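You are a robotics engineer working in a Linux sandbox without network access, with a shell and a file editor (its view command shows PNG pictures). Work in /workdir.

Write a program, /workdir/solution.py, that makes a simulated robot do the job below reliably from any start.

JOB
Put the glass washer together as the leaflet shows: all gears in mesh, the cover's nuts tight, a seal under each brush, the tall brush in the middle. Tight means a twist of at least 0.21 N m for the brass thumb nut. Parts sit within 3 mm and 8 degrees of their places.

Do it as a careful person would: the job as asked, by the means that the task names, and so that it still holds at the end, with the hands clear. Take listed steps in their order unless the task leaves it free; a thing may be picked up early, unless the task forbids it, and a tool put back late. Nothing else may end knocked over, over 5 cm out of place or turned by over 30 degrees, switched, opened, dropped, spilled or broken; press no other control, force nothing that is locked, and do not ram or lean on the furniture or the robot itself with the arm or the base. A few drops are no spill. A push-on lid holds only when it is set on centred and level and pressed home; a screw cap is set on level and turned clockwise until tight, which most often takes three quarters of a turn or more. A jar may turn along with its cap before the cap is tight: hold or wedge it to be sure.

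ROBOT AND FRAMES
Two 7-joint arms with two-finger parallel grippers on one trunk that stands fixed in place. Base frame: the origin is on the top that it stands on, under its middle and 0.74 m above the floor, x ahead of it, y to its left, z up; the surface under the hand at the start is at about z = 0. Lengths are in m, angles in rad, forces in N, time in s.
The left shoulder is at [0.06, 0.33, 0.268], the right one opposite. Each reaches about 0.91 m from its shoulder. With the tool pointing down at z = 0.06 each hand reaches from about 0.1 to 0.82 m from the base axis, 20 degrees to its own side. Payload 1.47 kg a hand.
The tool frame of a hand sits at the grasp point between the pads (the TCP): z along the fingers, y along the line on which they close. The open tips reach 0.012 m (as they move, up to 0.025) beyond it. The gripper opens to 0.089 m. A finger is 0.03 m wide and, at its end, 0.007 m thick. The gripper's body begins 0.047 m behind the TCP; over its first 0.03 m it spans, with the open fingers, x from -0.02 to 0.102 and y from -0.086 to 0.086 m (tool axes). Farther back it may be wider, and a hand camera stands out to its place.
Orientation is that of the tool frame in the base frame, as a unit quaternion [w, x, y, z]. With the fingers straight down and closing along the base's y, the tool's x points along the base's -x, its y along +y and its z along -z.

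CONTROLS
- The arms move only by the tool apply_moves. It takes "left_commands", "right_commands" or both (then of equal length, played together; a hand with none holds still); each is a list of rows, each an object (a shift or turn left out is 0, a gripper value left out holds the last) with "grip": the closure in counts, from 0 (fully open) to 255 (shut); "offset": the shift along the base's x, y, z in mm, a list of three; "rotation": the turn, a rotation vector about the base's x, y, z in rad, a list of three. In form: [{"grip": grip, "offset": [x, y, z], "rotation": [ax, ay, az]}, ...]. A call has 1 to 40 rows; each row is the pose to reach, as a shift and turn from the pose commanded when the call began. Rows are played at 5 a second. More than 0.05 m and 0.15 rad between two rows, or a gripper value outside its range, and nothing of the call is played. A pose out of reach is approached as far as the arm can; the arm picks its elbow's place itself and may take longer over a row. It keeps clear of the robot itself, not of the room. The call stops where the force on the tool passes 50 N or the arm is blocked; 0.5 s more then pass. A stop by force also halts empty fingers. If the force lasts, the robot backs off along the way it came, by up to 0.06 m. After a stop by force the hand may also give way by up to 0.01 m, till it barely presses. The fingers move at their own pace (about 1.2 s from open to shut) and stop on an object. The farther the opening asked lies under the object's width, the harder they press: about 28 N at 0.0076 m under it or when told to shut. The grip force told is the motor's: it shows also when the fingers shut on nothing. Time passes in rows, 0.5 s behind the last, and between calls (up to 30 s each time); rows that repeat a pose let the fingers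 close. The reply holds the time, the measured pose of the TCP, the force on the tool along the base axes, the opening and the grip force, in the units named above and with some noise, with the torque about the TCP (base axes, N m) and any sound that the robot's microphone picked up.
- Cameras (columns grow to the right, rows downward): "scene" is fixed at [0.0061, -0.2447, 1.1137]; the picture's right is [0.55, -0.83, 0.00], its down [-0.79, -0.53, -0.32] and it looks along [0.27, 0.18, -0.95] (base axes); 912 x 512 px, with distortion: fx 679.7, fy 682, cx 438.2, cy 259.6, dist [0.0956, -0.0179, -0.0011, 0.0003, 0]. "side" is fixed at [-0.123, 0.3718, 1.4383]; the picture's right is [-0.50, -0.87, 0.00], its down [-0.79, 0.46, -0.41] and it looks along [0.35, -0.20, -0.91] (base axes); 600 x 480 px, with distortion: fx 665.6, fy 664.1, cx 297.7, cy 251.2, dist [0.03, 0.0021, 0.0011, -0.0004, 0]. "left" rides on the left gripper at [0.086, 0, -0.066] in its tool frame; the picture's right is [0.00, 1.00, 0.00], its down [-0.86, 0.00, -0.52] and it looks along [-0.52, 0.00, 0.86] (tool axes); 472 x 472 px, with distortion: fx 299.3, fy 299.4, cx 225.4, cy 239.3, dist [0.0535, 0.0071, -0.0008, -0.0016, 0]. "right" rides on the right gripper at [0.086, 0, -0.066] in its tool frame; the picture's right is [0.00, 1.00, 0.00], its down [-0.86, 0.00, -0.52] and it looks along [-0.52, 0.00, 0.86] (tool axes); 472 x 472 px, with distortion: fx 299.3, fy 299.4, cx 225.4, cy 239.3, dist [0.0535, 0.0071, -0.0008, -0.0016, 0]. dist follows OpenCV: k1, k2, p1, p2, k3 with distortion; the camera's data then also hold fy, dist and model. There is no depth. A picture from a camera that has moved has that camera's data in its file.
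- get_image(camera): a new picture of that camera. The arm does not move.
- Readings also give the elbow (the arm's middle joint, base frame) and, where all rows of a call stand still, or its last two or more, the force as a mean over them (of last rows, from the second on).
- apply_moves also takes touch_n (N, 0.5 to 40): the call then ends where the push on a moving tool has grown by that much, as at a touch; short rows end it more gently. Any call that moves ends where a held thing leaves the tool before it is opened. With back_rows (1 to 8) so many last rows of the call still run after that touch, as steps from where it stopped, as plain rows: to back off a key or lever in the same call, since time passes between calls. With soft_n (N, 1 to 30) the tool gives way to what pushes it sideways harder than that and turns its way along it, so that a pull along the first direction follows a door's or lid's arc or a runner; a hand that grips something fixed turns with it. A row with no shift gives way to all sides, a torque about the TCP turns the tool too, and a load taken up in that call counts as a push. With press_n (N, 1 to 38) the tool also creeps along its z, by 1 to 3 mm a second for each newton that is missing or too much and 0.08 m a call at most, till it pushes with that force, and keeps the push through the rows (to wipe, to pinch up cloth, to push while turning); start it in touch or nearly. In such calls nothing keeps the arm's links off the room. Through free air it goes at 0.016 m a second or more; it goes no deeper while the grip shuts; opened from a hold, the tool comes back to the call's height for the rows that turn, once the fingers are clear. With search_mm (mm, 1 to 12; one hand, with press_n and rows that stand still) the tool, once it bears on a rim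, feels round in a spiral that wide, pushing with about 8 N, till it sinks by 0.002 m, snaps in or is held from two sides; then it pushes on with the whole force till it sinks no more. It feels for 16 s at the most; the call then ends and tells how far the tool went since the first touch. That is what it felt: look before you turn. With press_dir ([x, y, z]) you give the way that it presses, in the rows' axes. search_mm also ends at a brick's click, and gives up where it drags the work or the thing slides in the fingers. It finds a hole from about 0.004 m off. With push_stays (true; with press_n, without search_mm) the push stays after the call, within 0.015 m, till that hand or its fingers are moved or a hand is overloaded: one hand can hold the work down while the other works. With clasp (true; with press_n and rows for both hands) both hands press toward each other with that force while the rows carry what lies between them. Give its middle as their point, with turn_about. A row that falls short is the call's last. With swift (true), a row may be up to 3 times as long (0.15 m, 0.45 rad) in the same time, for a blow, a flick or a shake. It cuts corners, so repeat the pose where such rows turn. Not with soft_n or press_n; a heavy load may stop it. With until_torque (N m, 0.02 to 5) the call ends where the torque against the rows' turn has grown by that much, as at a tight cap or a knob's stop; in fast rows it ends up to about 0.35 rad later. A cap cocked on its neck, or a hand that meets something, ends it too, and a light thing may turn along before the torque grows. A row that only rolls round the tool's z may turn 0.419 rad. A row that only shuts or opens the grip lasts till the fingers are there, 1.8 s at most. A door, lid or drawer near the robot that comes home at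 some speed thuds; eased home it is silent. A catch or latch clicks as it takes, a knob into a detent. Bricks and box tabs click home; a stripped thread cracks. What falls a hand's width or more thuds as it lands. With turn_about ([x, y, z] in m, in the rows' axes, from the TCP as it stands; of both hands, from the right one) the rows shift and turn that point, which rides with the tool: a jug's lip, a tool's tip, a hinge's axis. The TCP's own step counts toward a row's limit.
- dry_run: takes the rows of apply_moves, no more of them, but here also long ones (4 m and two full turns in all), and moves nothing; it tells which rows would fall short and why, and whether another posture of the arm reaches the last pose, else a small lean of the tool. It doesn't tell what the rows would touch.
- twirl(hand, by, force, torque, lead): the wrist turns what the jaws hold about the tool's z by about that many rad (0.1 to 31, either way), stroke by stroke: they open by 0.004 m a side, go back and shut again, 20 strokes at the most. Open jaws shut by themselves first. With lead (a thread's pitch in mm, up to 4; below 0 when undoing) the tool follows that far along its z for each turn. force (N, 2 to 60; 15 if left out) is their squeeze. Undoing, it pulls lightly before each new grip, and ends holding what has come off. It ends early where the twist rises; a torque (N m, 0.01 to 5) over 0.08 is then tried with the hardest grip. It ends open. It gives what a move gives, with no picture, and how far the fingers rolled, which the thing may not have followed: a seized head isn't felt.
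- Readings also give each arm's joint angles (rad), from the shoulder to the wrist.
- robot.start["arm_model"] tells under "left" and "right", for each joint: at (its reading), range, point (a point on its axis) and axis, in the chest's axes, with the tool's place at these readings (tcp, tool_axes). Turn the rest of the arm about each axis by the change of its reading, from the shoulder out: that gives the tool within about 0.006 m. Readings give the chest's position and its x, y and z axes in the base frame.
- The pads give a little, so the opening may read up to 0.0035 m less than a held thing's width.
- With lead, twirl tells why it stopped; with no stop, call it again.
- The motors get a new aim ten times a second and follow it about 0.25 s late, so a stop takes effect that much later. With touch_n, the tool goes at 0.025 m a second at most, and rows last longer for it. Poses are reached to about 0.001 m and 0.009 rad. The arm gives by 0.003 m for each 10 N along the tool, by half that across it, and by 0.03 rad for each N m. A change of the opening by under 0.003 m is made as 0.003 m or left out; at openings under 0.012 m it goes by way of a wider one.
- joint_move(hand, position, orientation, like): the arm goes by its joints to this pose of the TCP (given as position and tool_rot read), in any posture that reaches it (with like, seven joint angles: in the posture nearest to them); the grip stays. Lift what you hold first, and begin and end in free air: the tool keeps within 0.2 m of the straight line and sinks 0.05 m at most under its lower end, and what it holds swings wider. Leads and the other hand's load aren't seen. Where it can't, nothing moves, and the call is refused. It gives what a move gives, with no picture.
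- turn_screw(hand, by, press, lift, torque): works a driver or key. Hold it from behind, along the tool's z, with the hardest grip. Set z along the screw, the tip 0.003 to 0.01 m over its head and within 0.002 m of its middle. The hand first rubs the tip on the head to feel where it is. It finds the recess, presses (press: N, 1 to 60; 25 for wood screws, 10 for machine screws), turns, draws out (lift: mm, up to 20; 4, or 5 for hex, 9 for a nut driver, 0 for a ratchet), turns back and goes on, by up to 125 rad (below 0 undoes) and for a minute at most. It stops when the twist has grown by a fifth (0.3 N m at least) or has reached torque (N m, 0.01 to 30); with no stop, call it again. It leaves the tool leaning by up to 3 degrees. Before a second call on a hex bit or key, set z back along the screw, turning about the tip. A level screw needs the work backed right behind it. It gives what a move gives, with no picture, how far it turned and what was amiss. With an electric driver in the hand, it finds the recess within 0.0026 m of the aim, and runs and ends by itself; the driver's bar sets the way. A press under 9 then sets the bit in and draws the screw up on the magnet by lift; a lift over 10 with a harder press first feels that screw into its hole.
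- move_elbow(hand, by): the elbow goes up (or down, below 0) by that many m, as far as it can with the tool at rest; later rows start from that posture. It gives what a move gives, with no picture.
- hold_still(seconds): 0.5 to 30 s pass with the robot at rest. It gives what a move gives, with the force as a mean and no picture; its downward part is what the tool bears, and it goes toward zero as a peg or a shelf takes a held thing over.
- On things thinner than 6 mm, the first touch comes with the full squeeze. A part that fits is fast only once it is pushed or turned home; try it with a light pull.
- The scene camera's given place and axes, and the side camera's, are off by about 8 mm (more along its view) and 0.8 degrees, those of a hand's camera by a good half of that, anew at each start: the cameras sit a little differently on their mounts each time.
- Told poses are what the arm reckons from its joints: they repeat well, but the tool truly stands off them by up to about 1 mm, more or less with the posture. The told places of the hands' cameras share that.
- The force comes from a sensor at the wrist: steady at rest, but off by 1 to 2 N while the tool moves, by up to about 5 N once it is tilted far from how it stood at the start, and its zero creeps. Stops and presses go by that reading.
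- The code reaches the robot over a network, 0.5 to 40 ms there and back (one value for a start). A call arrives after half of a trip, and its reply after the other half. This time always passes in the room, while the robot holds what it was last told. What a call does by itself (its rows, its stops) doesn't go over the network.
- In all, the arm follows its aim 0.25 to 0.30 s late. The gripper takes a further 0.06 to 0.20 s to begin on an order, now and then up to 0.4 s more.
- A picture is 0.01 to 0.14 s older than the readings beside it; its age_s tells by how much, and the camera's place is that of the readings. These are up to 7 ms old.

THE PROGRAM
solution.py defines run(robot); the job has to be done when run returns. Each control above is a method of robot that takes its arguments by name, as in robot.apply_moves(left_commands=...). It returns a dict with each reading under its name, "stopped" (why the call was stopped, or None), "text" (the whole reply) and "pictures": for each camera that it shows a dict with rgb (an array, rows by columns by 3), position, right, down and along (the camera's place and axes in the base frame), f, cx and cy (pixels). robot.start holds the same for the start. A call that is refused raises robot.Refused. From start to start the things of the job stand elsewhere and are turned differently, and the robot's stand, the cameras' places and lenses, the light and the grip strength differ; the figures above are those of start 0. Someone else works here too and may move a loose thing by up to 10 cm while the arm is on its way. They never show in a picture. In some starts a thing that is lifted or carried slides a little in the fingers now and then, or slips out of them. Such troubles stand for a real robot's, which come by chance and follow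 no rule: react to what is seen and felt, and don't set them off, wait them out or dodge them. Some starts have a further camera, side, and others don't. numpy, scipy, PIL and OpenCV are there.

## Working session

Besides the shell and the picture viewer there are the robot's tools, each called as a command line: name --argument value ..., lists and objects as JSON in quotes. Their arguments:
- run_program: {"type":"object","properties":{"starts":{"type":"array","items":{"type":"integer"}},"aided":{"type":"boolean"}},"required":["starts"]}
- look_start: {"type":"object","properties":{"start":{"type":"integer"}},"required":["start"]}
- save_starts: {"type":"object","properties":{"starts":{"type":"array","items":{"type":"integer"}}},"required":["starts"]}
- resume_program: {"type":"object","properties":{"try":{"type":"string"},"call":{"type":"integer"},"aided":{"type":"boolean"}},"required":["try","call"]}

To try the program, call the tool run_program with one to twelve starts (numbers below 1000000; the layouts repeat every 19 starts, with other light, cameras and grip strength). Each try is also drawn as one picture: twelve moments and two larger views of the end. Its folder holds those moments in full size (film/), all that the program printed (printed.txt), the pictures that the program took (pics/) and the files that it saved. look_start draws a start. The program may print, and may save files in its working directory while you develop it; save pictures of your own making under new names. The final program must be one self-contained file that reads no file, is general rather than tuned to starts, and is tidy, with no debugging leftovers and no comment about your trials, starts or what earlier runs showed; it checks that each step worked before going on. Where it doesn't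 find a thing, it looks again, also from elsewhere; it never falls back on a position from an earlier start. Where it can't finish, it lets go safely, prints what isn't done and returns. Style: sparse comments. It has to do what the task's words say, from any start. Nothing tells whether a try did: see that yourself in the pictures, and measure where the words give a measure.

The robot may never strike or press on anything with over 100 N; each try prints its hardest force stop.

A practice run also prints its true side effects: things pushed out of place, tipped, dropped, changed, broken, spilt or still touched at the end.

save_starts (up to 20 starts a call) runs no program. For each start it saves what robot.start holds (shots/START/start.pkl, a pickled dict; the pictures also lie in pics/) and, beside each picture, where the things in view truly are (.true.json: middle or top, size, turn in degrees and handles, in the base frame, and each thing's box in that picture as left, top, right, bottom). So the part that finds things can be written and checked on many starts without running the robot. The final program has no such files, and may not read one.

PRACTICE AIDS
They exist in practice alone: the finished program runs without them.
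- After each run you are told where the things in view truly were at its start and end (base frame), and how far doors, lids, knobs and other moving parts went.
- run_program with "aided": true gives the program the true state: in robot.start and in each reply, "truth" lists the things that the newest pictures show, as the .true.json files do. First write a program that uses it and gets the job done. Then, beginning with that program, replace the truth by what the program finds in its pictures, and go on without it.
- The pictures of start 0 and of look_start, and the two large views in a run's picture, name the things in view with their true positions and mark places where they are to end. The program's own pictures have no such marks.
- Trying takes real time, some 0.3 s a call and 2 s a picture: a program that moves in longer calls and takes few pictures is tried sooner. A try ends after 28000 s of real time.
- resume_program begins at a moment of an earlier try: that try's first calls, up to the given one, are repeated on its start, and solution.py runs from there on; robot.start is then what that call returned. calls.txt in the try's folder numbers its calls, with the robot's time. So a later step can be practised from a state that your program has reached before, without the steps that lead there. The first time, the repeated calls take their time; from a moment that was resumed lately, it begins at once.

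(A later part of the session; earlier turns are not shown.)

```bash
cd /workdir; wc -l src/*.py; cat src/e_arm.py
```

```text
  275 src/a_shapes.py
  240 src/b_vision.py
  233 src/c_find.py
   98 src/d_bench.py
  256 src/e_arm.py
  569 src/f_job.py
   45 src/z_debug.py
 1716 total


# ---------------------------------------------------------------- the arms

WIDE = 88.9


class Arm:
    def __init__(self, robot, name, bench):
        self.robot, self.name, self.bench = robot, name, bench
        self.side = 1 if name == 'left' else -1
        model = {key: np.array(value) for key, value in robot.start['arm_model'][name].items()}
        chest = frame(1000 * np.array(robot.start['chest position']), np.array(robot.start['chest axes']).T)
        self.axes = model['axis'] @ chest[:3, :3].T
        self.pivots = carry(chest, 1000 * model['point'])
        self.home = chest @ frame(1000 * model['tcp'], model['tool_axes'].T)
        self.home_joints, self.limits = model['at'], model['range'].T
        self.shoulder = self.pivots[0]
        self.mount = MOUNT
        self.load = None  # posed in the tool frame
        self.barred = []  # postures in which the arm met something
        self.read(robot.start)
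        self.aim = self.pose

    def read(self, reply):
        def value(key):
            return np.array(reply[f'{self.name}_{key}'])

        self.pose = frame(1000 * value('position'), Rotation.from_quat(np.roll(value('tool_rot'), -1)).as_matrix())
        self.gap, self.joints = 1000 * float(value('finger_gap')), value('joint angles')
        self.wrench, self.squeeze = np.r_[value('contact_force'), value('ft_torque')], value('grip_force')

    def chain(self, joints):
        """Tool poses, joint axes and pivots for rows of joint angles."""
        link, axes, pivots = np.tile(np.eye(4), (len(joints), 1, 1)), [], []
        for axis, pivot, angles in zip(self.axes, self.pivots, (joints - self.home_joints).T):
            axes.append(link[:, :3, :3] @ axis)
            pivots.append(link[:, :3, :3] @ pivot + link[:, :3, 3])
            link[:, :3, :3] = link[:, :3, :3] @ Rotation.from_rotvec(np.outer(angles, axis)).as_matrix()
            link[:, :3, 3] = pivots[-1] - link[:, :3, :3] @ pivot
        return link @ self.home, np.stack(axes, 1), np.stack(pivots, 1)

    def solve(self, joints, goals, rounds, free=1):
        """Follows the goals with the least change of the joints; also gives what is left and the last Jacobian."""
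        for _ in range(rounds):
            tools, axes, pivots = self.chain(joints)
            turns = Rotation.from_matrix(goals[:, :3, :3] @ tools[:, :3, :3].transpose(0, 2, 1)).as_rotvec()
            error = np.c_[(goals - tools)[:, :3, 3] / 300, turns]
            slopes = np.dstack([np.cross(axes, tools[:, None, :3, 3] - pivots) / 300, axes]).transpose(0, 2, 1) * free
            back = slopes.transpose(0, 2, 1)
            step = (back @ np.linalg.solve(slopes @ back + 1e-4 * np.eye(6), error[..., None]))[..., 0]
            joints = joints + step / np.maximum(abs(step).max(1, keepdims=True) / .3, 1)
        return joints, 300 * length(error), slopes

    def margin(self, joints):
        return np.minimum(joints - self.limits[0], self.limits[1] - joints).min(1)

    def strain(self, joints):
        """A cost for each posture, for leaving the room, stretching or nearing a joint's end."""
        tools, axes, pivots = self.chain(joints)
        elbow, wrist = pivots[:, 3], pivots[:, 5]
        forearm = axes[:, 4] * np.sign(((elbow - wrist) * axes[:, 4]).sum(1, keepdims=True))
        balls = [(elbow - 55 * axes[:, 3], 58), (elbow + 15 * axes[:, 3], 58),
                 *[(wrist + d * forearm, r) for d, r in ((0, 55), (60, 64), (120, 74), (180, 76), (240, 70))],
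                 *[(tools[:, :3] @ (x, 0, z, 1), r) for x, z, r in ((0, -235, 45), (0, -60, 90), (90, -66, 25))]]
        extents, cost = (self.bench.extent(1), self.bench.extent(-1)), 0
        for centre, radius in balls:
            x, y, z = centre.T
            ahead, above = x - NICHE_FRONT, z - NICHE_HEIGHT
            shelf = np.maximum(np.minimum(ahead, above), 0) - np.hypot(np.minimum(ahead, 0), np.minimum(above, 0))
            robot = np.maximum(105 - np.hypot(x - self.shoulder[0], y + self.shoulder[1]), 65 - np.hypot(x, y))
            room = np.max([shelf, y - extents[0], -y - extents[1]], 0)
            cost = np.maximum(cost, np.maximum(2.5 * (radius + room), radius + robot))
        for posture in self.barred:
            cost = cost + 25 * np.maximum(1 - length((joints - posture)[:, :6]) / .6, 0)
        return cost + 200 * np.maximum(.15 - self.margin(joints), 0) + 20 * np.maximum(1 - joints[:, 3], 0)

    def postures(self, goals, rises=()):
        """For each tool pose, the best way to hold the elbow for it and for rises from it, and its cost."""
        way = np.sign(self.axes[0, 2])
        outward = azimuth((goals[:, :3, 3] - 250 * goals[:, :3, 2] - self.shoulder).T)
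        joints = np.tile([0, -.2, 0, 2.2, 0, 1.2, 0], (len(goals), 1))
        joints[:, 0] = way * np.radians(outward)
        joints[:, 6] = -way * np.radians(wrap(azimuth(goals[:, :3, 1].T) + 90 - outward))
        joints, _, _ = self.solve(joints, goals, 12, np.arange(7) != 2)
        count, goals, joints = len(goals), np.tile(goals, (2, 1, 1)), np.tile(joints, (2, 1))
        swing, options = np.outer(np.repeat([1, -1], count), np.eye(7)[2]), []
        for step in range(13):
            joints, miss, slopes = self.solve(joints, goals, 3)
            reached = [(joints, miss)] + [self.solve(joints, raised(goals, rise), 4)[:2] for rise in rises]
            cost = np.max([self.strain(angles) + np.maximum(short - 1, 0) for angles, short in reached], 0)
            options += [np.c_[cost + .4 * step, joints].reshape(2, count, 8)]
            idle = np.linalg.svd(slopes)[2][:, -1]
            swing = idle * np.where((idle * swing).sum(1, keepdims=True) < 0, -1, 1)
            joints = joints + .22 * swing
        options = np.vstack(options)
        best = options[options[..., 0].argmin(0), np.arange(count)]
        return best[:, 1:], best[:, 0] + best[:, 7] ** 2 / 3

    def discs(self):
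        discs = hand_discs(self.gap)
        if self.load:
            ends = carry(self.load.pose, [(0, 0, 0), (0, 0, self.load.kind.height)])
            edge = self.load.points[:48:4]
            discs = np.vstack([discs, np.c_[ends, [self.load.kind.radius] * 2], np.c_[edge, np.zeros(len(edge))]])
        return discs

    def route(self, goal, dip):
        """Postures to swing through: from above where the tool is to above the goal."""
        def hazard(stops):
            joints = np.vstack([np.linspace(a, b, 22) for a, b in zip(stops, stops[1:])])
            tools = self.chain(joints)[0]
            costs = self.strain(joints) + 2 * self.bench.crowding(tools, self.discs(), 14)
            effort = tools[:, 2, 3].mean() / 60 + len(stops) + 100 * max(stops[1:, 3].max() - 2.92, 0)
            return costs.max() - min(costs[0], present) + costs.mean() / 2 + effort

        present = self.strain(self.joints[None])[0]
        posture, awkward = self.postures(goal[None], (-dip, np.clip(240 - goal[2, 3], 0, 80)))
        if self.margin(self.solve(posture, raised(goal, -dip)[None], 4)[0])[0] < .02 or awkward[0] > 70:
            raise Trouble(f'the {self.name} arm cannot reach there')
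        ends = np.vstack([self.joints, posture])
        heights = range(70, 390, 20)
        lifts = np.array([at_height(end, max(z, end[2, 3])) for z in heights for end in (self.pose, goal)])
        routes = list(self.solve(np.tile(ends, (len(heights), 1)), lifts, 7)[0].reshape(-1, 2, 7))
        best = min(routes, key=hazard)
        if hazard(best) > 10:
            middles = self.chain(np.mean(routes, 1))[0]
            detours = [(stops, at_height(frame((x, 0, 0)) @ middle, max(z, 200, goal[2, 3])))
                       for stops, middle, z in zip(routes, middles, heights) for x in (-120, -60, 0, 90)]
            vias = self.postures(np.array([pose for _, pose in detours]))[0]
            best = min([best] + [np.insert(stops, 1, via, 0) for (stops, _), via in zip(detours, vias)], key=hazard)
        return best, hazard(best)

    def joint_order(self, joints, pose):
        return {'hand': self.name, 'position': (pose[:3, 3] / 1000).tolist(), 'like': joints.tolist(),
                'orientation': np.roll(Rotation.from_matrix(pose[:3, :3]).as_quat(), 1).tolist()}

    def command(self, control, **arguments):
        """Runs a control; tells why it stopped early, if it did. A blocked arm goes back."""
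        way_back = self.joint_order(self.joints, self.pose)
        try:
            reply = getattr(self.robot, control)(**arguments)
        except self.robot.Refused as refusal:
            raise Refusal(f'the {self.name} arm refused a move: {refusal}') from None
        self.read(reply)
        stopped = reply['stopped'] or ''
        if 'blocked' in stopped:
            self.barred.append(self.joints)
            with suppress(self.robot.Refused):
                self.read(self.robot.joint_move(**way_back))
        if stopped:
            self.aim = self.pose
        if 'blocked' in stopped or 'its limit' in stopped:
            raise Trouble(stopped)
        if self.load and (self.gap < self.load.kind.width - 9 or self.squeeze < .4):
            raise Trouble(f'the {self.load.kind.name} slipped out of the hand')
        return stopped

    def follow(self, poses, gap=None, **options):
        """Plays poses as rows; tells whether they ended at a touch."""
        rows = [{'offset': (pose - self.aim)[:3, 3].tolist(), 'rotation': turn_between(self.aim, pose).tolist()}
                for pose in poses]
        if gap is not None:
            rows[0]['grip'] = float(np.clip(255 * (1 - gap / WIDE), 0, 255))
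        stopped = self.command('apply_moves', **{f'{self.name}_commands': rows}, **options)
        if 'left the tool' in stopped:  # also told when a light hold merely eases
            nearest = np.argmin([length((pose - self.pose)[:3, 3]) + 50 * length(turn_between(self.pose, pose))
                                 for pose in poses])
            return self.follow(poses[nearest:], gap, **options)
        if not stopped:
            self.aim = poses[-1]
        return bool(stopped)

    def line(self, goal, step=35, **options):
        shift, swing = (goal - self.aim)[:3, 3], turn_between(self.aim, goal)
        count = min(int(max(length(shift) / step, length(swing) / .14)) + 1, 40)
        return self.follow([nudged(self.aim, np.r_[shift, 1000 * swing] * k / count) for k in range(1, count + 1)],
                           **options)

    def rise(self, by, **options):
        self.line(raised(self.aim, by), **options)

    def lower(self, z, force, step=3):
        """Goes straight down to a height or a touch; gives the height reached."""
        start = self.aim
        if self.line(at_height(start, z), step, touch_n=force):
            self.aim = at_height(start, self.pose[2, 3])
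        return self.pose[2, 3]

    def bear_down(self, z, force, step, at_rest):
        """Pushes down step by step to a height or a force, giving way sideways."""
        for _ in range(30):
            push = (self.wrench - at_rest)[:3]
            if self.pose[2, 3] < z or push[2] > force:
                return
            sink = min(.3 * (force + 6 - push[2]), step, self.pose[2, 3] - z + 1.5)
            self.line(frame(push * (.25, .25, 0) - sink * UP) @ self.aim, 3)

    def feel_for_hole(self):
        self.follow([self.aim] * 2, press_n=8, press_dir=[0, 0, -1], search_mm=4)
        self.aim = self.pose

    def grip(self, gap):
        self.follow([self.aim], gap)

    def swing(self, joints, goal, splits=2):
        """Goes to a posture by the joints; failing that in stages, and the last bit in a straight line."""
        try:
            stopped = self.command('joint_move', **self.joint_order(joints, goal))
        except Refusal:
            stopped = True
        if stopped and splits:
            halfway = (self.joints + joints) / 2
            self.swing(halfway, self.chain(halfway[None])[0][0], splits - 1)
            self.swing(joints, goal, splits - 1)
        elif stopped:
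            self.line(goal)
        else:
            self.aim = goal if length((goal - self.pose)[:3, 3]) < 3 else self.pose

    def climb(self, z):
        """Goes straight up, or else turned or shifted away from the rest of the robot."""
        for turned, ahead in ((0, 0), (-40 * np.sign(heading_of(self.aim)), 0), (0, 60)):
            self.line(frame((ahead, 0, 0)) @ spun(at_height(self.aim, z), turned))
            if self.pose[2, 3] > z - 6:
                return
            self.aim = self.pose
        raise Trouble(f'the {self.name} hand cannot rise')

    def travel(self, goal, gap=None, dip=0, **descent):
        """Goes to a pose, in a posture from which the tool can sink by the dip."""
        stops, hazard = self.route(goal, dip)
        if hazard > 60:
            raise Trouble(f'the {self.name} arm has no clear way')
        tools = self.chain(stops)[0]
        tools[-1] = at_height(goal, max(tools[-1, 2, 3] - 1, goal[2, 3]))
        if tools[0, 2, 3] > self.pose[2, 3] + 3:
            self.climb(tools[0, 2, 3])
        for joints, tool in zip(stops[1:], tools[1:]):
            self.swing(joints, tool)
        if length((goal - self.aim)[:3, 3]) > .5 or (gap is not None and abs(gap - self.gap) > 3):
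            self.line(goal, gap=gap, **descent)

    def settle(self, goal, point):
        """Goes to a pose nearby, and trims the aim till a point that rides with the tool is where it should be."""
        self.line(goal, 15)
        for _ in range(2):
            error = (carry(goal, point) - carry(self.pose, point)) * (1, 1, 0)
            if length(error) < .75:
                break
            self.line(frame(error) @ self.aim)

    def look(self):
        self.command('hold_still', seconds=.5)
        picture = self.robot.get_image(camera=self.name)['pictures'][self.name]
        return View(picture, self.pose[:3, 3], self.gap, self.mount)
```

```bash
cd /workdir; cat src/f_job.py
```

```text
# ---------------------------------------------------------------- the job

TIGHT = 0.21          # N m
FLAT, FORK = 8, 16.5  # openings that cover a shaft's tip, and that straddle it
HEADINGS = np.arange(-180, 180, 5)
MOST_LEAN = 58


@dataclass(eq=False)
class Seat:
    """A place on the base, with the heights that a part's underside passes on its way there."""
    kind: Kind
    spot: tuple
    hover: float
    entry: float
    rest: float
    home: float
    part: Part = None

    @property
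    def pose(self):
        return upright(*self.spot, self.home)


def leaflet(base):
    """The seats in the order of assembly."""
    deck, boss = RIM + PLATE, RIM + BOSS
    corners = sorted((p for p in PINS if any(p)), key=lambda p: carry(base.pose, (*p, 0))[1])
    low, high = deck + SEAL.height, boss + SEAL.height
    return ([Seat(PINION, DRIVE_PIN, 105, DRIVE_PIN_TOP, FLOOR, FLOOR)]
            + [Seat(GEAR, p, 110, PIN_TOP, FLOOR, FLOOR) for p in PINS]
            + [Seat(COVER, (0, 0), 155, SHAFT_TOP, RIM, RIM)]
            + [Seat(NUT, p, 115, STUD_TOP, STUD_TOP - 8.5, deck + 1.3) for p in STUDS]
            + [Seat(SEAL, p, 165, SHAFT_TOP, SHAFT_TOP - 3.5, deck if any(p) else boss) for p in PINS]
            + [Seat(SHORT_BRUSH, p, 170, SHAFT_TOP, low, low) for p in corners]
            + [Seat(TALL_BRUSH, (0, 0), low + SHORT_BRUSH.height + 15, SHAFT_TOP, high, high)])


def grasp_pose(kind, heading, lean, aside=0):
    """The tool's pose in the frame of a part."""
    tool, slant = tool_pose((0, 0, 0), heading, lean), np.sin(np.radians(lean))
    tip = fingertip(kind.width)
    on_axis = tool[:3, :3] @ (aside - 14 * slant, 0, tip - min(kind.height - kind.hold, 30) / 2)
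    tool[:3, 3] = -on_axis[0], -on_axis[1], kind.hold + 14 * abs(slant) - tip * tool[2, 2]
    return tool


class Job:
    def __init__(self, robot):
        self.bench = Bench()
        self.arms = [Arm(robot, name, self.bench) for name in ('left', 'right')]
        self.busy = None
        self.base_poses = {}  # as each arm reckons it
        self.to_do = []

    def run(self):
        for step, arm in product((self.duck, self.park), self.arms):
            self.persist(step, arm)
        self.persist(self.get_bearings)
        self.to_do = leaflet(self.bench.base)
        while self.to_do:
            self.persist(self.fit, self.to_do[0])
            self.to_do.pop(0)

    def persist(self, step, *arguments):
        for attempt in range(7):
            try:
                if attempt and self.to_do:
                    self.recover()
                return step(*arguments)
            except Trouble as trouble:
                print(f'Setback: {trouble}')
        raise Trouble('too many setbacks')

    def fit(self, seat):
        if not seat.part:
            self.put_on(seat)
        if seat.kind is NUT:
            self.tighten(seat)
        if seat.kind is SEAL:
            self.push_home(seat)

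    # ---- getting about

    def duck(self, arm):
        """Takes the hand down from under the shelf, and the elbow in."""
        goal = spun(arm.aim, -10 * arm.side * arm.joints[6])
        goal[:3, 3] = np.clip(goal[:3, 3], (330, -370, 215), (430, 370, 215))
        free = np.arange(7) != 2
        arm.swing(arm.solve(arm.joints[None] * np.where(free, 1, .5), goal[None], 12, free)[0][0], goal)

    def park(self, arm):
        y = max(330, arm.side * self.bench.base.position[1] + 340) if self.bench.base else 330
        arm.travel(tool_pose((390, arm.side * min(y, self.bench.extent(arm.side) - 130), 230), 0))

    def use(self, arm):
        if self.busy not in (None, arm):
            self.park(self.busy)
        self.busy = arm
        if arm in self.base_poses:
            self.bench.base.pose = self.base_poses[arm]
        return arm

    def nearer_arm(self, position):
        return self.arms[int(position[1] < 0)]

    def easiest(self, arm, tools, discs, rise=0, without=None):
        """The cheapest of some tool poses: its cost and index."""
        tools = np.array(tools)
        costs = self.bench.crowding(tools, discs, 7, without) + self.bench.snagging(tools)
        short = [group[costs[group].argmin()] for group in np.array_split(np.arange(len(tools)), min(len(tools), 12))]
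        costs = costs[short] + arm.postures(tools[short], [rise])[1]
        return costs.min(), short[costs.argmin()]

    # ---- looking

    def overview(self, y, x=360, lean=25):
        arm = self.use(self.nearer_arm((x, y)))
        arm.travel(tool_pose((x, y, 275 + lean), 0, lean), WIDE)
        view = arm.look()
        if arm.mount is MOUNT:
            view.mount = arm.mount = calibrate([view])[0]
        return view

    def get_bearings(self):
        bench = self.bench
        views = [self.overview(side * y, x, lean) for side in (1, -1) for y, x, lean in ((320, 360, 25), (110, 340, 15))]
        bench.trays = find_trays(views)
        found = find(BASE, views, [], 0)
        for x in (280, 420):
            found = found or find(BASE, [self.overview(y, x, 10) for y in (-160, -40, 40, 160)], [], 0)
        if not found:
            raise Trouble('the base is not in sight')
        bench.base, self.base_poses = found[0], {}
        close_views = [view for arm in self.arms[::-1] for view in self.circle_base(self.use(arm))]
        skew = wrap(sum(arm.side * azimuth(pose[:, 0]) for arm, pose in self.base_poses.items()))
        if abs(skew) > 2 or apart(*self.base_poses.values()) > 6:
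            raise Trouble('the two cameras disagree about the base')
        self.base_poses = {arm: spun(pose, -arm.side * skew / 2) for arm, pose in self.base_poses.items()}
        for view in views:
            view.mount = self.nearer_arm(view.tool[:3, 3]).mount
        self.survey(views + close_views)
        covers = [part for part in bench.loose if part.kind is COVER]
        if not covers:
            raise Trouble('the cover is not in sight')
        bench.mark_leaflet(covers[0])

    def circle_base(self, arm):
        base, views = self.bench.base, []
        for turned, lean, gap in ((130, 0, WIDE), (45, 20, 70), (-45, 20, 50), (-130, 0, 30)):
            heading = azimuth(base.position - arm.shoulder) + turned
            arm.travel(tool_pose(base.position + 220 * UP - 15 * toward(heading), heading, lean), gap)
            views.append(arm.look())
            base.pose, share = measure(views[-1], base, [], 8)
            if share < .5:
                raise Trouble('the base is not where it was')
        ends = carry(base.pose, np.multiply((*DRIVE_PIN, DRIVE_PIN_TOP), [(1, 1, 1), (-1, -1, 1)]))
        glints = sum(sample(cv2.dilate(cv2.morphologyEx(view.channels['glint'], cv2.MORPH_TOPHAT, np.ones((15, 15))),
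                                       np.ones((7, 7))), view.project(ends)) for view in views)
        base.pose = spun(base.pose, 180 * glints.argmax())
        arm.mount, base.pose = calibrate(views, base)
        self.base_poses[arm] = base.pose
        for view in views:
            view.mount = arm.mount
        return views

    def take_stock(self, views):
        """Strikes off the loose parts that are gone, and looks for those that are missing."""
        bench = self.bench
        for part in list(bench.loose):
            others = [other for other in bench.parts() if other is not part]
            _, share, shown = sighting(part, views[-1:], [views[-1].layers(others)], others, 4)
            if shown > .9 and share < .45:
                bench.loose.remove(part)
        on_washer = [(kind, bench.landmark()[1]) for kind in (GEAR, PINION, NUT, SEAL) if self.to_do]
        for kind, z in [(kind, TRAY_TOP - 1) for kind in LOOSE_KINDS] + on_washer:
            if bench.missing(kind):
                found = find(kind, views, bench.parts(), z, bench.support, .64 if self.to_do else .52)
                found = [part for part in found if all(apart(part.pose, place) > 10 for place in bench.doubted)]
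                bench.loose += found[:bench.missing(kind)]

    def survey(self, views=(), near=None):
        """Looks from more and more places, till all parts are found."""
        bench, views = self.bench, list(views)
        across = np.linspace(bench.extent(1) - 190, 190 - bench.extent(-1), 6)
        stations = [(y, x, lean) for x, lean in ((290, 0), (360, 25), (470, 25)) for y in across]
        if near is not None:
            stations.sort(key=lambda s: np.hypot(s[0] - near[1], s[1] + 4 * s[2] - 90 - near[0]))
        if views:
            self.take_stock(views)
        for station in stations:
            if views and not any(map(bench.missing, LOOSE_KINDS)):
                break
            views.append(self.overview(*station))
            self.take_stock(views[-3:])
        bench.doubted = []
        return views

    def track_washer(self):
        """Finds the washer again if it has been moved."""
        bench = self.bench
        x, y, _ = bench.base.position
        for aside in (0, -100, 100):
            view, (landmark, _) = self.overview(y + aside, x + 20, 10), bench.landmark()
            if measure(view, landmark, bench.parts(), 1.5)[1] > .55:
                return
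            for found in find(landmark.kind, [view], bench.loose, landmark.position[2]):
                change = spun(found.pose, 180 * (found.pose[:, 0] @ landmark.pose[:, 0] < 0)) @ inverse(landmark.pose)
                self.base_poses = {arm: change @ pose for arm, pose in self.base_poses.items()}
                return

    def sight_seat(self, view, seat, load):
        """Where a seat is; a bare shaft has some play in the cover."""
        bench, place = self.bench, self.bench.base.pose @ seat.pose
        others = [part for part in bench.assembly() if part.kind is not GEAR or apart(part.pose, place) > 9]
        others += bench.loose + [Part(load.kind, view.tool @ load.pose)]
        if seat.kind in (PINION, GEAR, NUT, SEAL) and measure(view, bench.landmark()[0], others, 1.5)[1] < .45:
            raise Trouble('the washer is not where it was')
        if seat.kind is SEAL:
            pose, share = measure(view, Part(SHAFT, at_height(place, 0)), others, 2)
            if share > .5 and apart(pose, place) < 2.2:
                return at_height(pose, seat.home)
        return place

    # ---- handling

    def plan_grasp(self, arm, part, seat):
        """The cost of the best way to take a part to a seat, and the tool's pose on the part."""
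        kind, plans = part.kind, []
        discs, goal = hand_discs(kind.opening), self.bench.base.pose @ seat.pose
        headings = {PINION: HEADINGS[::9] + 22.5, COVER: HEADINGS[::18]}.get(kind, HEADINGS)
        ways = [(0, 0), (-15, 0), (15, 0), (-30, 0), (30, 0), (40, 0)]
        if kind is SEAL and part.position[2] > RIM:
            ways[1:1] = (0, -7), (0, 7)
        for lean, aside in ways:
            penalty = abs(lean) / (8 if kind.tall else 1) + abs(aside)
            if plans and min(plans)[0] < penalty + 2:
                break
            there, best = self.easiest(arm, [part.pose @ grasp_pose(kind, h, lean, aside) for h in headings], discs,
                                       seat.hover, part)
            here, _ = self.easiest(arm, [goal @ grasp_pose(kind, h, lean) for h in HEADINGS],
                                   hand_discs(kind.width + 8), seat.hover - seat.home)
            plans.append((there + here + penalty, headings[best], lean, aside))
        cost, *way = min(plans)
        return cost, grasp_pose(kind, *way)

    def plan_rescue(self, arm, part):
        """The same for a fallen part, which is to be stood up."""
        kind, plans = part.kind, [(np.inf, None)]
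        tips = box((-15, 15), (-kind.opening / 2, kind.opening / 2), [fingertip(kind.width)])
        ground = max(part.points[:, 2].min(), TRAY_TOP) + .5
        deeper = upright(0, 0, -10 * (tilt_of(part.pose) > 50 and not kind.tall))
        for lean in range(-125, 126, 10):
            tools = [part.pose @ deeper @ grasp_pose(kind, heading, lean) for heading in HEADINGS]
            tools = [raised(tool, max(ground - carry(tool, tips)[:, 2].min(), 0))
                     for tool in tools if abs(tool[2, 1]) < .15 and -32 < lean_of(tool) < MOST_LEAN]
            if tools:
                cost, best = self.easiest(arm, tools, hand_discs(kind.opening), 70, part)
                cost += abs(lean) / 8 + 15 * (not kind.least_lean <= lean <= MOST_LEAN)
                plans.append((cost, inverse(part.pose) @ tools[best]))
        return min(plans, key=lambda plan: plan[0])

    def choose(self, seat, parts):
        """The hold and the arm for the part that is easiest to take, and that part; None if all are hemmed in."""
        options = []
        for across, part in product((1, -1), sorted(parts, key=lambda p: p.position[1])):
            if all(cost > (8 if across > 0 else 35) for cost, *_ in options):
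                arm = self.nearer_arm(across * part.position)
                options.append((*self.plan_grasp(arm, part, seat), arm, part))
        cost, *choice = min(options, key=lambda option: option[0])
        return choice if cost < 50 else None

    def fetch(self, seat):
        """Takes up a part for the seat, after standing elsewhere what is in the way."""
        for _ in range(3):
            standing = [part for part in self.bench.loose if part.standing]
            parts = [part for part in standing if part.kind is seat.kind]
            if not parts:
                raise Trouble(f'no {seat.kind.name} stands ready')
            choice = self.choose(seat, parts)
            if choice:
                return self.take(*choice)
            nearest = sorted((part for part in standing if part.kind.tall and part not in parts),
                             key=lambda part: apart(part.pose, parts[0].pose) - part.kind.height / 2)[:1]
            choice = nearest and self.choose(next(s for s in self.to_do if s.kind is nearest[0].kind), nearest)
            if not choice:
                break
            self.take(*choice)
            self.let_go()
            self.bench.snags = []
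        raise Trouble(f'no {seat.kind.name} is within reach')

    def take(self, hold, arm, part):
        bench, kind = self.bench, part.kind

        def grasp():
            return part.pose @ hold

        def check_reached(above):
            if arm.pose[2, 3] > grasp()[2, 3] + above + 2.5:
                raise Trouble(f'the hand met something at the {kind.name}')

        above = kind.height - kind.hold + 30
        bench.snags.append(grasp())  # till the fingers are round the part
        self.use(arm).travel(raised(grasp(), above), kind.opening, above, step=6, touch_n=6)
        check_reached(above + 2)
        bench.loose.remove(part)
        if part.standing:
            view = arm.look()
            pose, share = best_match(measure(view, part, bench.parts(), slack) for slack in (6, 18))
            if share < .5:
                bench.doubted.append(part.pose)
                raise Trouble(f'the {kind.name} is not where it was seen')
            part.pose = pose
            if kind in (SHORT_BRUSH, TALL_BRUSH):
                bench.pegs.append(upright(*part.position))
        arm.settle(raised(grasp(), above - 5), (0, 0, 20))
        arm.lower(grasp()[2, 3], 5, 5)
        check_reached(0)
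        bench.snags.pop()
        self.lift(arm, part)
        return arm

    def lift(self, arm, part):
        for gap in (20, 21, 18, 21, 18) if part.kind is SEAL else (0,):
            if part.kind is SEAL and arm.gap < 19:
                arm.grip(SEAL.opening)
            if arm.squeeze < 1.2:
                arm.grip(gap)
        if abs(arm.gap - part.kind.width) > 7.5 or arm.squeeze < 1.2:
            raise Trouble(f'the fingers missed the {part.kind.name}')
        arm.load = Part(part.kind, inverse(arm.pose) @ part.pose)
        arm.load.pose[1, 3] = 0
        arm.rise(70, step=12)

    def check_load(self, arm, view):
        pose, share = find_held(view, arm.load)
        if share < .5:
            raise Trouble(f'the {arm.load.kind.name} is not in the hand as it should be')
        arm.load.pose = pose

    def insert(self, arm, seat):
        """Brings the load down on its pin, stud or shaft till it rests; gives its pose at home."""
        kind, place = seat.kind, self.bench.base.pose @ seat.pose

        def goal(spin, z):
            return at_height(spun(place, spin), z) @ inverse(arm.load.pose)

        def press():
            beyond = 0 if kind is SEAL else 7  # a seal would tip between the pads
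            return arm.lower(goal(spin, seat.rest - beyond)[2, 3], 11) - goal(spin, 0)[2, 3]

        spins = (0, 180) if kind is COVER else HEADINGS
        spin = spins[self.easiest(arm, [goal(s, seat.home) for s in spins], hand_discs(arm.gap + 8),
                                  seat.hover - seat.home)[1]]
        arm.travel(goal(spin, seat.hover), dip=seat.hover - seat.home)
        for _ in range(3):
            view = arm.look()
            self.check_load(arm, view)
            place = self.sight_seat(view, seat, arm.load)
            arm.settle(goal(spin, seat.entry + 7), arm.load.position)
            z = press()
            if z > seat.entry - 4.5 and kind is not SEAL:
                arm.feel_for_hole()
                z = press()
            for wiggle in (7, -14):
                if kind is GEAR and seat.rest + 6 < z < seat.rest + 18:
                    arm.line(spun(raised(arm.aim, 2), wiggle))
                    z = press()
            if seat.rest - 4 < z < seat.rest + kind.play:
                return spun(place, spin)
            arm.rise(seat.hover - z, step=10)
        raise Trouble(f'the {kind.name} does not go on')

    def put_on(self, seat):
        arm, kind = self.fetch(seat), seat.kind
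        place = self.insert(arm, seat)
        arm.load = None
        arm.grip(kind.width + 8)
        seat.part = Part(kind, inverse(self.bench.base.pose) @ place)
        self.bench.fitted.append(seat.part)
        arm.rise(max(kind.height, seat.entry - seat.rest + 7) - kind.hold + 10, step=15)

    def reach_over(self, seat, gap):
        """Brings a hand over a nut or seal; gives the height at which its fingertips would have that home."""
        arm, top = self.busy, seat.kind.height + fingertip(gap)
        over = at_height(self.bench.base.pose @ seat.part.pose, seat.entry + top + 3)
        if apart(arm.aim, over) < 4 and arm.aim[2, 2] < -.997 and arm.aim[2, 3] > seat.rest + top:
            arm.settle(tool_pose(over[:3, 3], heading_of(arm.aim)), (0, 0, 20))
        else:
            tools = [tool_pose(over[:3, 3], heading) for heading in HEADINGS]
            lows = [at_height(tool, seat.home + top) for tool in tools]
            _, best, arm = min(((*self.easiest(one, lows, hand_discs(36), 60), one) for one in self.arms),
                               key=lambda option: option[0] - 3 * (option[2] is self.busy))
            self.use(arm).travel(tools[best], dip=seat.entry - seat.home)
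        arm.grip(gap)
        return arm, seat.home + top

    def strike_off(self, seat):
        self.bench.fitted.remove(seat.part)
        seat.part = None

    def check_height(self, seat, excess):
        if excess < -2.2:
            self.strike_off(seat)
            raise Trouble(f'the {seat.kind.name} is not on its seat')
        return excess

    def push_home(self, seat):
        """Presses a seal level and flush with the shaft's tip, then slides it down with forked fingers."""
        arm, home = self.reach_over(seat, FLAT)
        over, at_rest, flush = arm.aim, arm.wrench, seat.entry + fingertip(FLAT)
        for force, drag in ((14, 2.5), (14, 5), (18, 7), (22, 7)):
            arm.bear_down(flush + 1, force, 3, at_rest)
            if arm.pose[2, 3] < flush + 5:
                break
            # A cocked seal comes level when its top is drawn toward the high side.
            arm.line(frame(drag * toward(azimuth((arm.wrench - at_rest)[3:]) + 90)) @ arm.aim, 2)
            arm.rise(over[2, 3] - arm.aim[2, 3], step=10)
            arm.line(over)
        arm.bear_down(flush + 1, 34, 3, at_rest)
        felt = (arm.wrench - at_rest)[2] > 2.5
        arm.line(over, 10)
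        arm.grip(FORK)
        arm.bear_down(home + 1, 36, 10, at_rest)
        arm.rise(-2.5)
        excess = arm.pose[2, 3] - home
        arm.line(over, 15)
        if not felt and not seal_shows(arm.look(), raised(self.bench.base.pose @ seat.part.pose, excess)):
            self.strike_off(seat)
            raise Trouble('the seal fell off its shaft')
        if self.check_height(seat, excess) > 1.5:
            raise Trouble('the seal does not go home')

    def stroke(self, arm, lowest):
        """How far the hand may roll to either side of where it is."""
        ends = []
        for way in (1, -1):
            joints, costs = arm.joints[None], []
            for angle in range(0, 131, 10):
                tool = spun(arm.aim, way * angle)
                joints = arm.solve(joints, tool[None], 2)[0]
                costs.append(arm.strain(joints)[0] + self.bench.crowding(at_height(tool, lowest)[None], hand_discs(36), 5)[0])
            ends.append(way * 10 * (np.cumprod(np.array(costs) < costs[0] + 3).sum() - 1))
        return ends

    def screw_down(self, arm, lowest):
        """Turns the nut between the fingers clockwise, stroke by stroke; tells whether it got tight."""
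        def roll(by, sink=0, **options):
            shares = np.linspace(0, 1, int(abs(by) / 22) + 2)[1:]
            return arm.follow([raised(spun(arm.aim, by * s), -sink * s) for s in shares], **options)

        middle = heading_of(arm.aim)
        first, last = self.stroke(arm, lowest)
        for _ in range(25):
            roll(first - wrap(heading_of(arm.aim) - middle))
            at_rest = arm.wrench[5]
            arm.grip(0)
            if abs(arm.gap - NUT.width) > 3.5:
                raise Trouble('the fingers missed the nut')
            if roll(last - first, min(THREAD * (first - last) / 360, arm.aim[2, 3] - lowest), until_torque=.15):
                for twist in at_rest + TIGHT * np.linspace(1.45, 1.15, 20):  # weak fingers slip before the most
                    if roll(-3, until_torque=max(twist + .03 - arm.wrench[5], .08)) or arm.wrench[5] > twist:
                        return True
            arm.grip(NUT.width + 8)
        return False

    def feel_nut(self, seat):
        """How far above home a nut is."""
        arm, home = self.reach_over(seat, FORK)
        excess = arm.lower(home - 5, 4, 5) - home
        arm.rise(4)
        return self.check_height(seat, excess)

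    def tighten(self, seat):
        excess = self.feel_nut(seat)
        arm, lowest = self.busy, seat.home + NUT.hold + fingertip(NUT.width)
        arm.grip(NUT.width + 8)
        arm.lower(lowest + excess, 5, 5)
        tight = self.screw_down(arm, lowest)
        arm.grip(NUT.width + 8)
        arm.rise(25, step=15)
        if self.feel_nut(seat) > 1.5 or not tight:
            raise Trouble('the nut does not get tight')
        arm.rise(16)

    # ---- setbacks

    def set_down(self, arm):
        """Puts the load on a tray: upright if the hold allows it, else ready for a better hold."""
        bench, load, hold = self.bench, arm.load, inverse(arm.load.pose)
        lean, next_hold = np.clip(lean_of(hold), load.kind.least_lean - 3, MOST_LEAN), hold
        if load.kind.tall and lean != lean_of(hold):
            next_hold = grasp_pose(load.kind, heading_of(hold) + 180 * (lean > 0), load.kind.least_lean)
            lean = lean_of(arm.pose)
        tool = tool_pose(hold[:3, 3], heading_of(hold), lean)
        points = carry(tool, load.points)
        tool[:3, 3] -= *(points.min(0) + points.max(0))[:2] / 2, points[:, 2].min()
        if load.kind is COVER:
            place, spins = bench.cover_place, (0, 180)
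        else:
            place, spins = bench.free_place(upright(380, arm.side * 250)), HEADINGS[::2]
        tools = np.array([spun(place, spin) @ tool for spin in spins])
        costs = [bench.crowding(poses, discs, 14) + arm.postures(poses, [100])[1]
                 for poses, discs in ((tools, arm.discs()), (tools @ load.pose @ next_hold, hand_discs(arm.gap + 10)))]
        tool = tools[sum(costs).argmin()]
        arm.travel(raised(tool, 40), dip=40, step=6, touch_n=6)
        arm.lower(tool[2, 3] - 10, 5)
        bench.loose.append(Part(load.kind, tool @ load.pose))

    def let_go(self):
        arm = self.busy
        if arm.load and arm.gap > 5 and arm.squeeze > .8:
            self.set_down(arm)
        arm.load = None
        if arm.squeeze > .8:
            arm.grip(min(arm.gap + 10, WIDE))
        arm.rise(np.clip(210 - arm.aim[2, 3], 15, 110), step=20)

    def rescue(self, kind, views):
        """Looks for a part that has fallen over and puts it on a tray; gives where, if it did."""
        bench, plans = self.bench, []
        part = find_fallen(kind, views, bench.parts(), bench.open_area())
        can_wait = any(other.kind is kind for other in bench.loose)
        if part:
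            bench.loose.append(part)
        if not part or part.standing:
            return None
        arm = self.nearer_arm(bench.cover_place[:3, 3] if kind is COVER else part.position)
        for penalty, form in ((0, kind), (15, BY_THE_BULK.get(kind, kind))):
            part.kind = form
            cost, hold = self.plan_rescue(arm, part)
            plans.append((cost + penalty, hold, form))
        cost, hold, part.kind = min(plans, key=lambda plan: plan[0])
        if cost > (45 if can_wait else 80):
            return None
        self.take(hold, arm, part)
        self.let_go()
        return bench.loose.pop().position

    def recover(self):
        bench, kind, near = self.bench, self.to_do[0].kind, self.busy.pose[:3, 3]
        self.let_go()
        self.track_washer()
        for _ in range(4):
            bench.loose = [part for part in bench.loose if part.standing and part.kind in LOOSE_KINDS]
            views = self.survey(near=near)
            near = self.rescue(kind, views) if bench.missing(kind) else None
            if near is None:
                return

    def stand_clear(self):
        if self.busy:
            self.let_go()
            self.park(self.busy)


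def run(robot):
    job = Job(robot)
    try:
        job.run()
    except Trouble:
        print('Not done:', ', '.join(seat.kind.name for seat in job.to_do) or 'any of the assembly')
    try:
        job.stand_clear()
    except Trouble as trouble:
        print(f'The hands are not clear: {trouble}')
```

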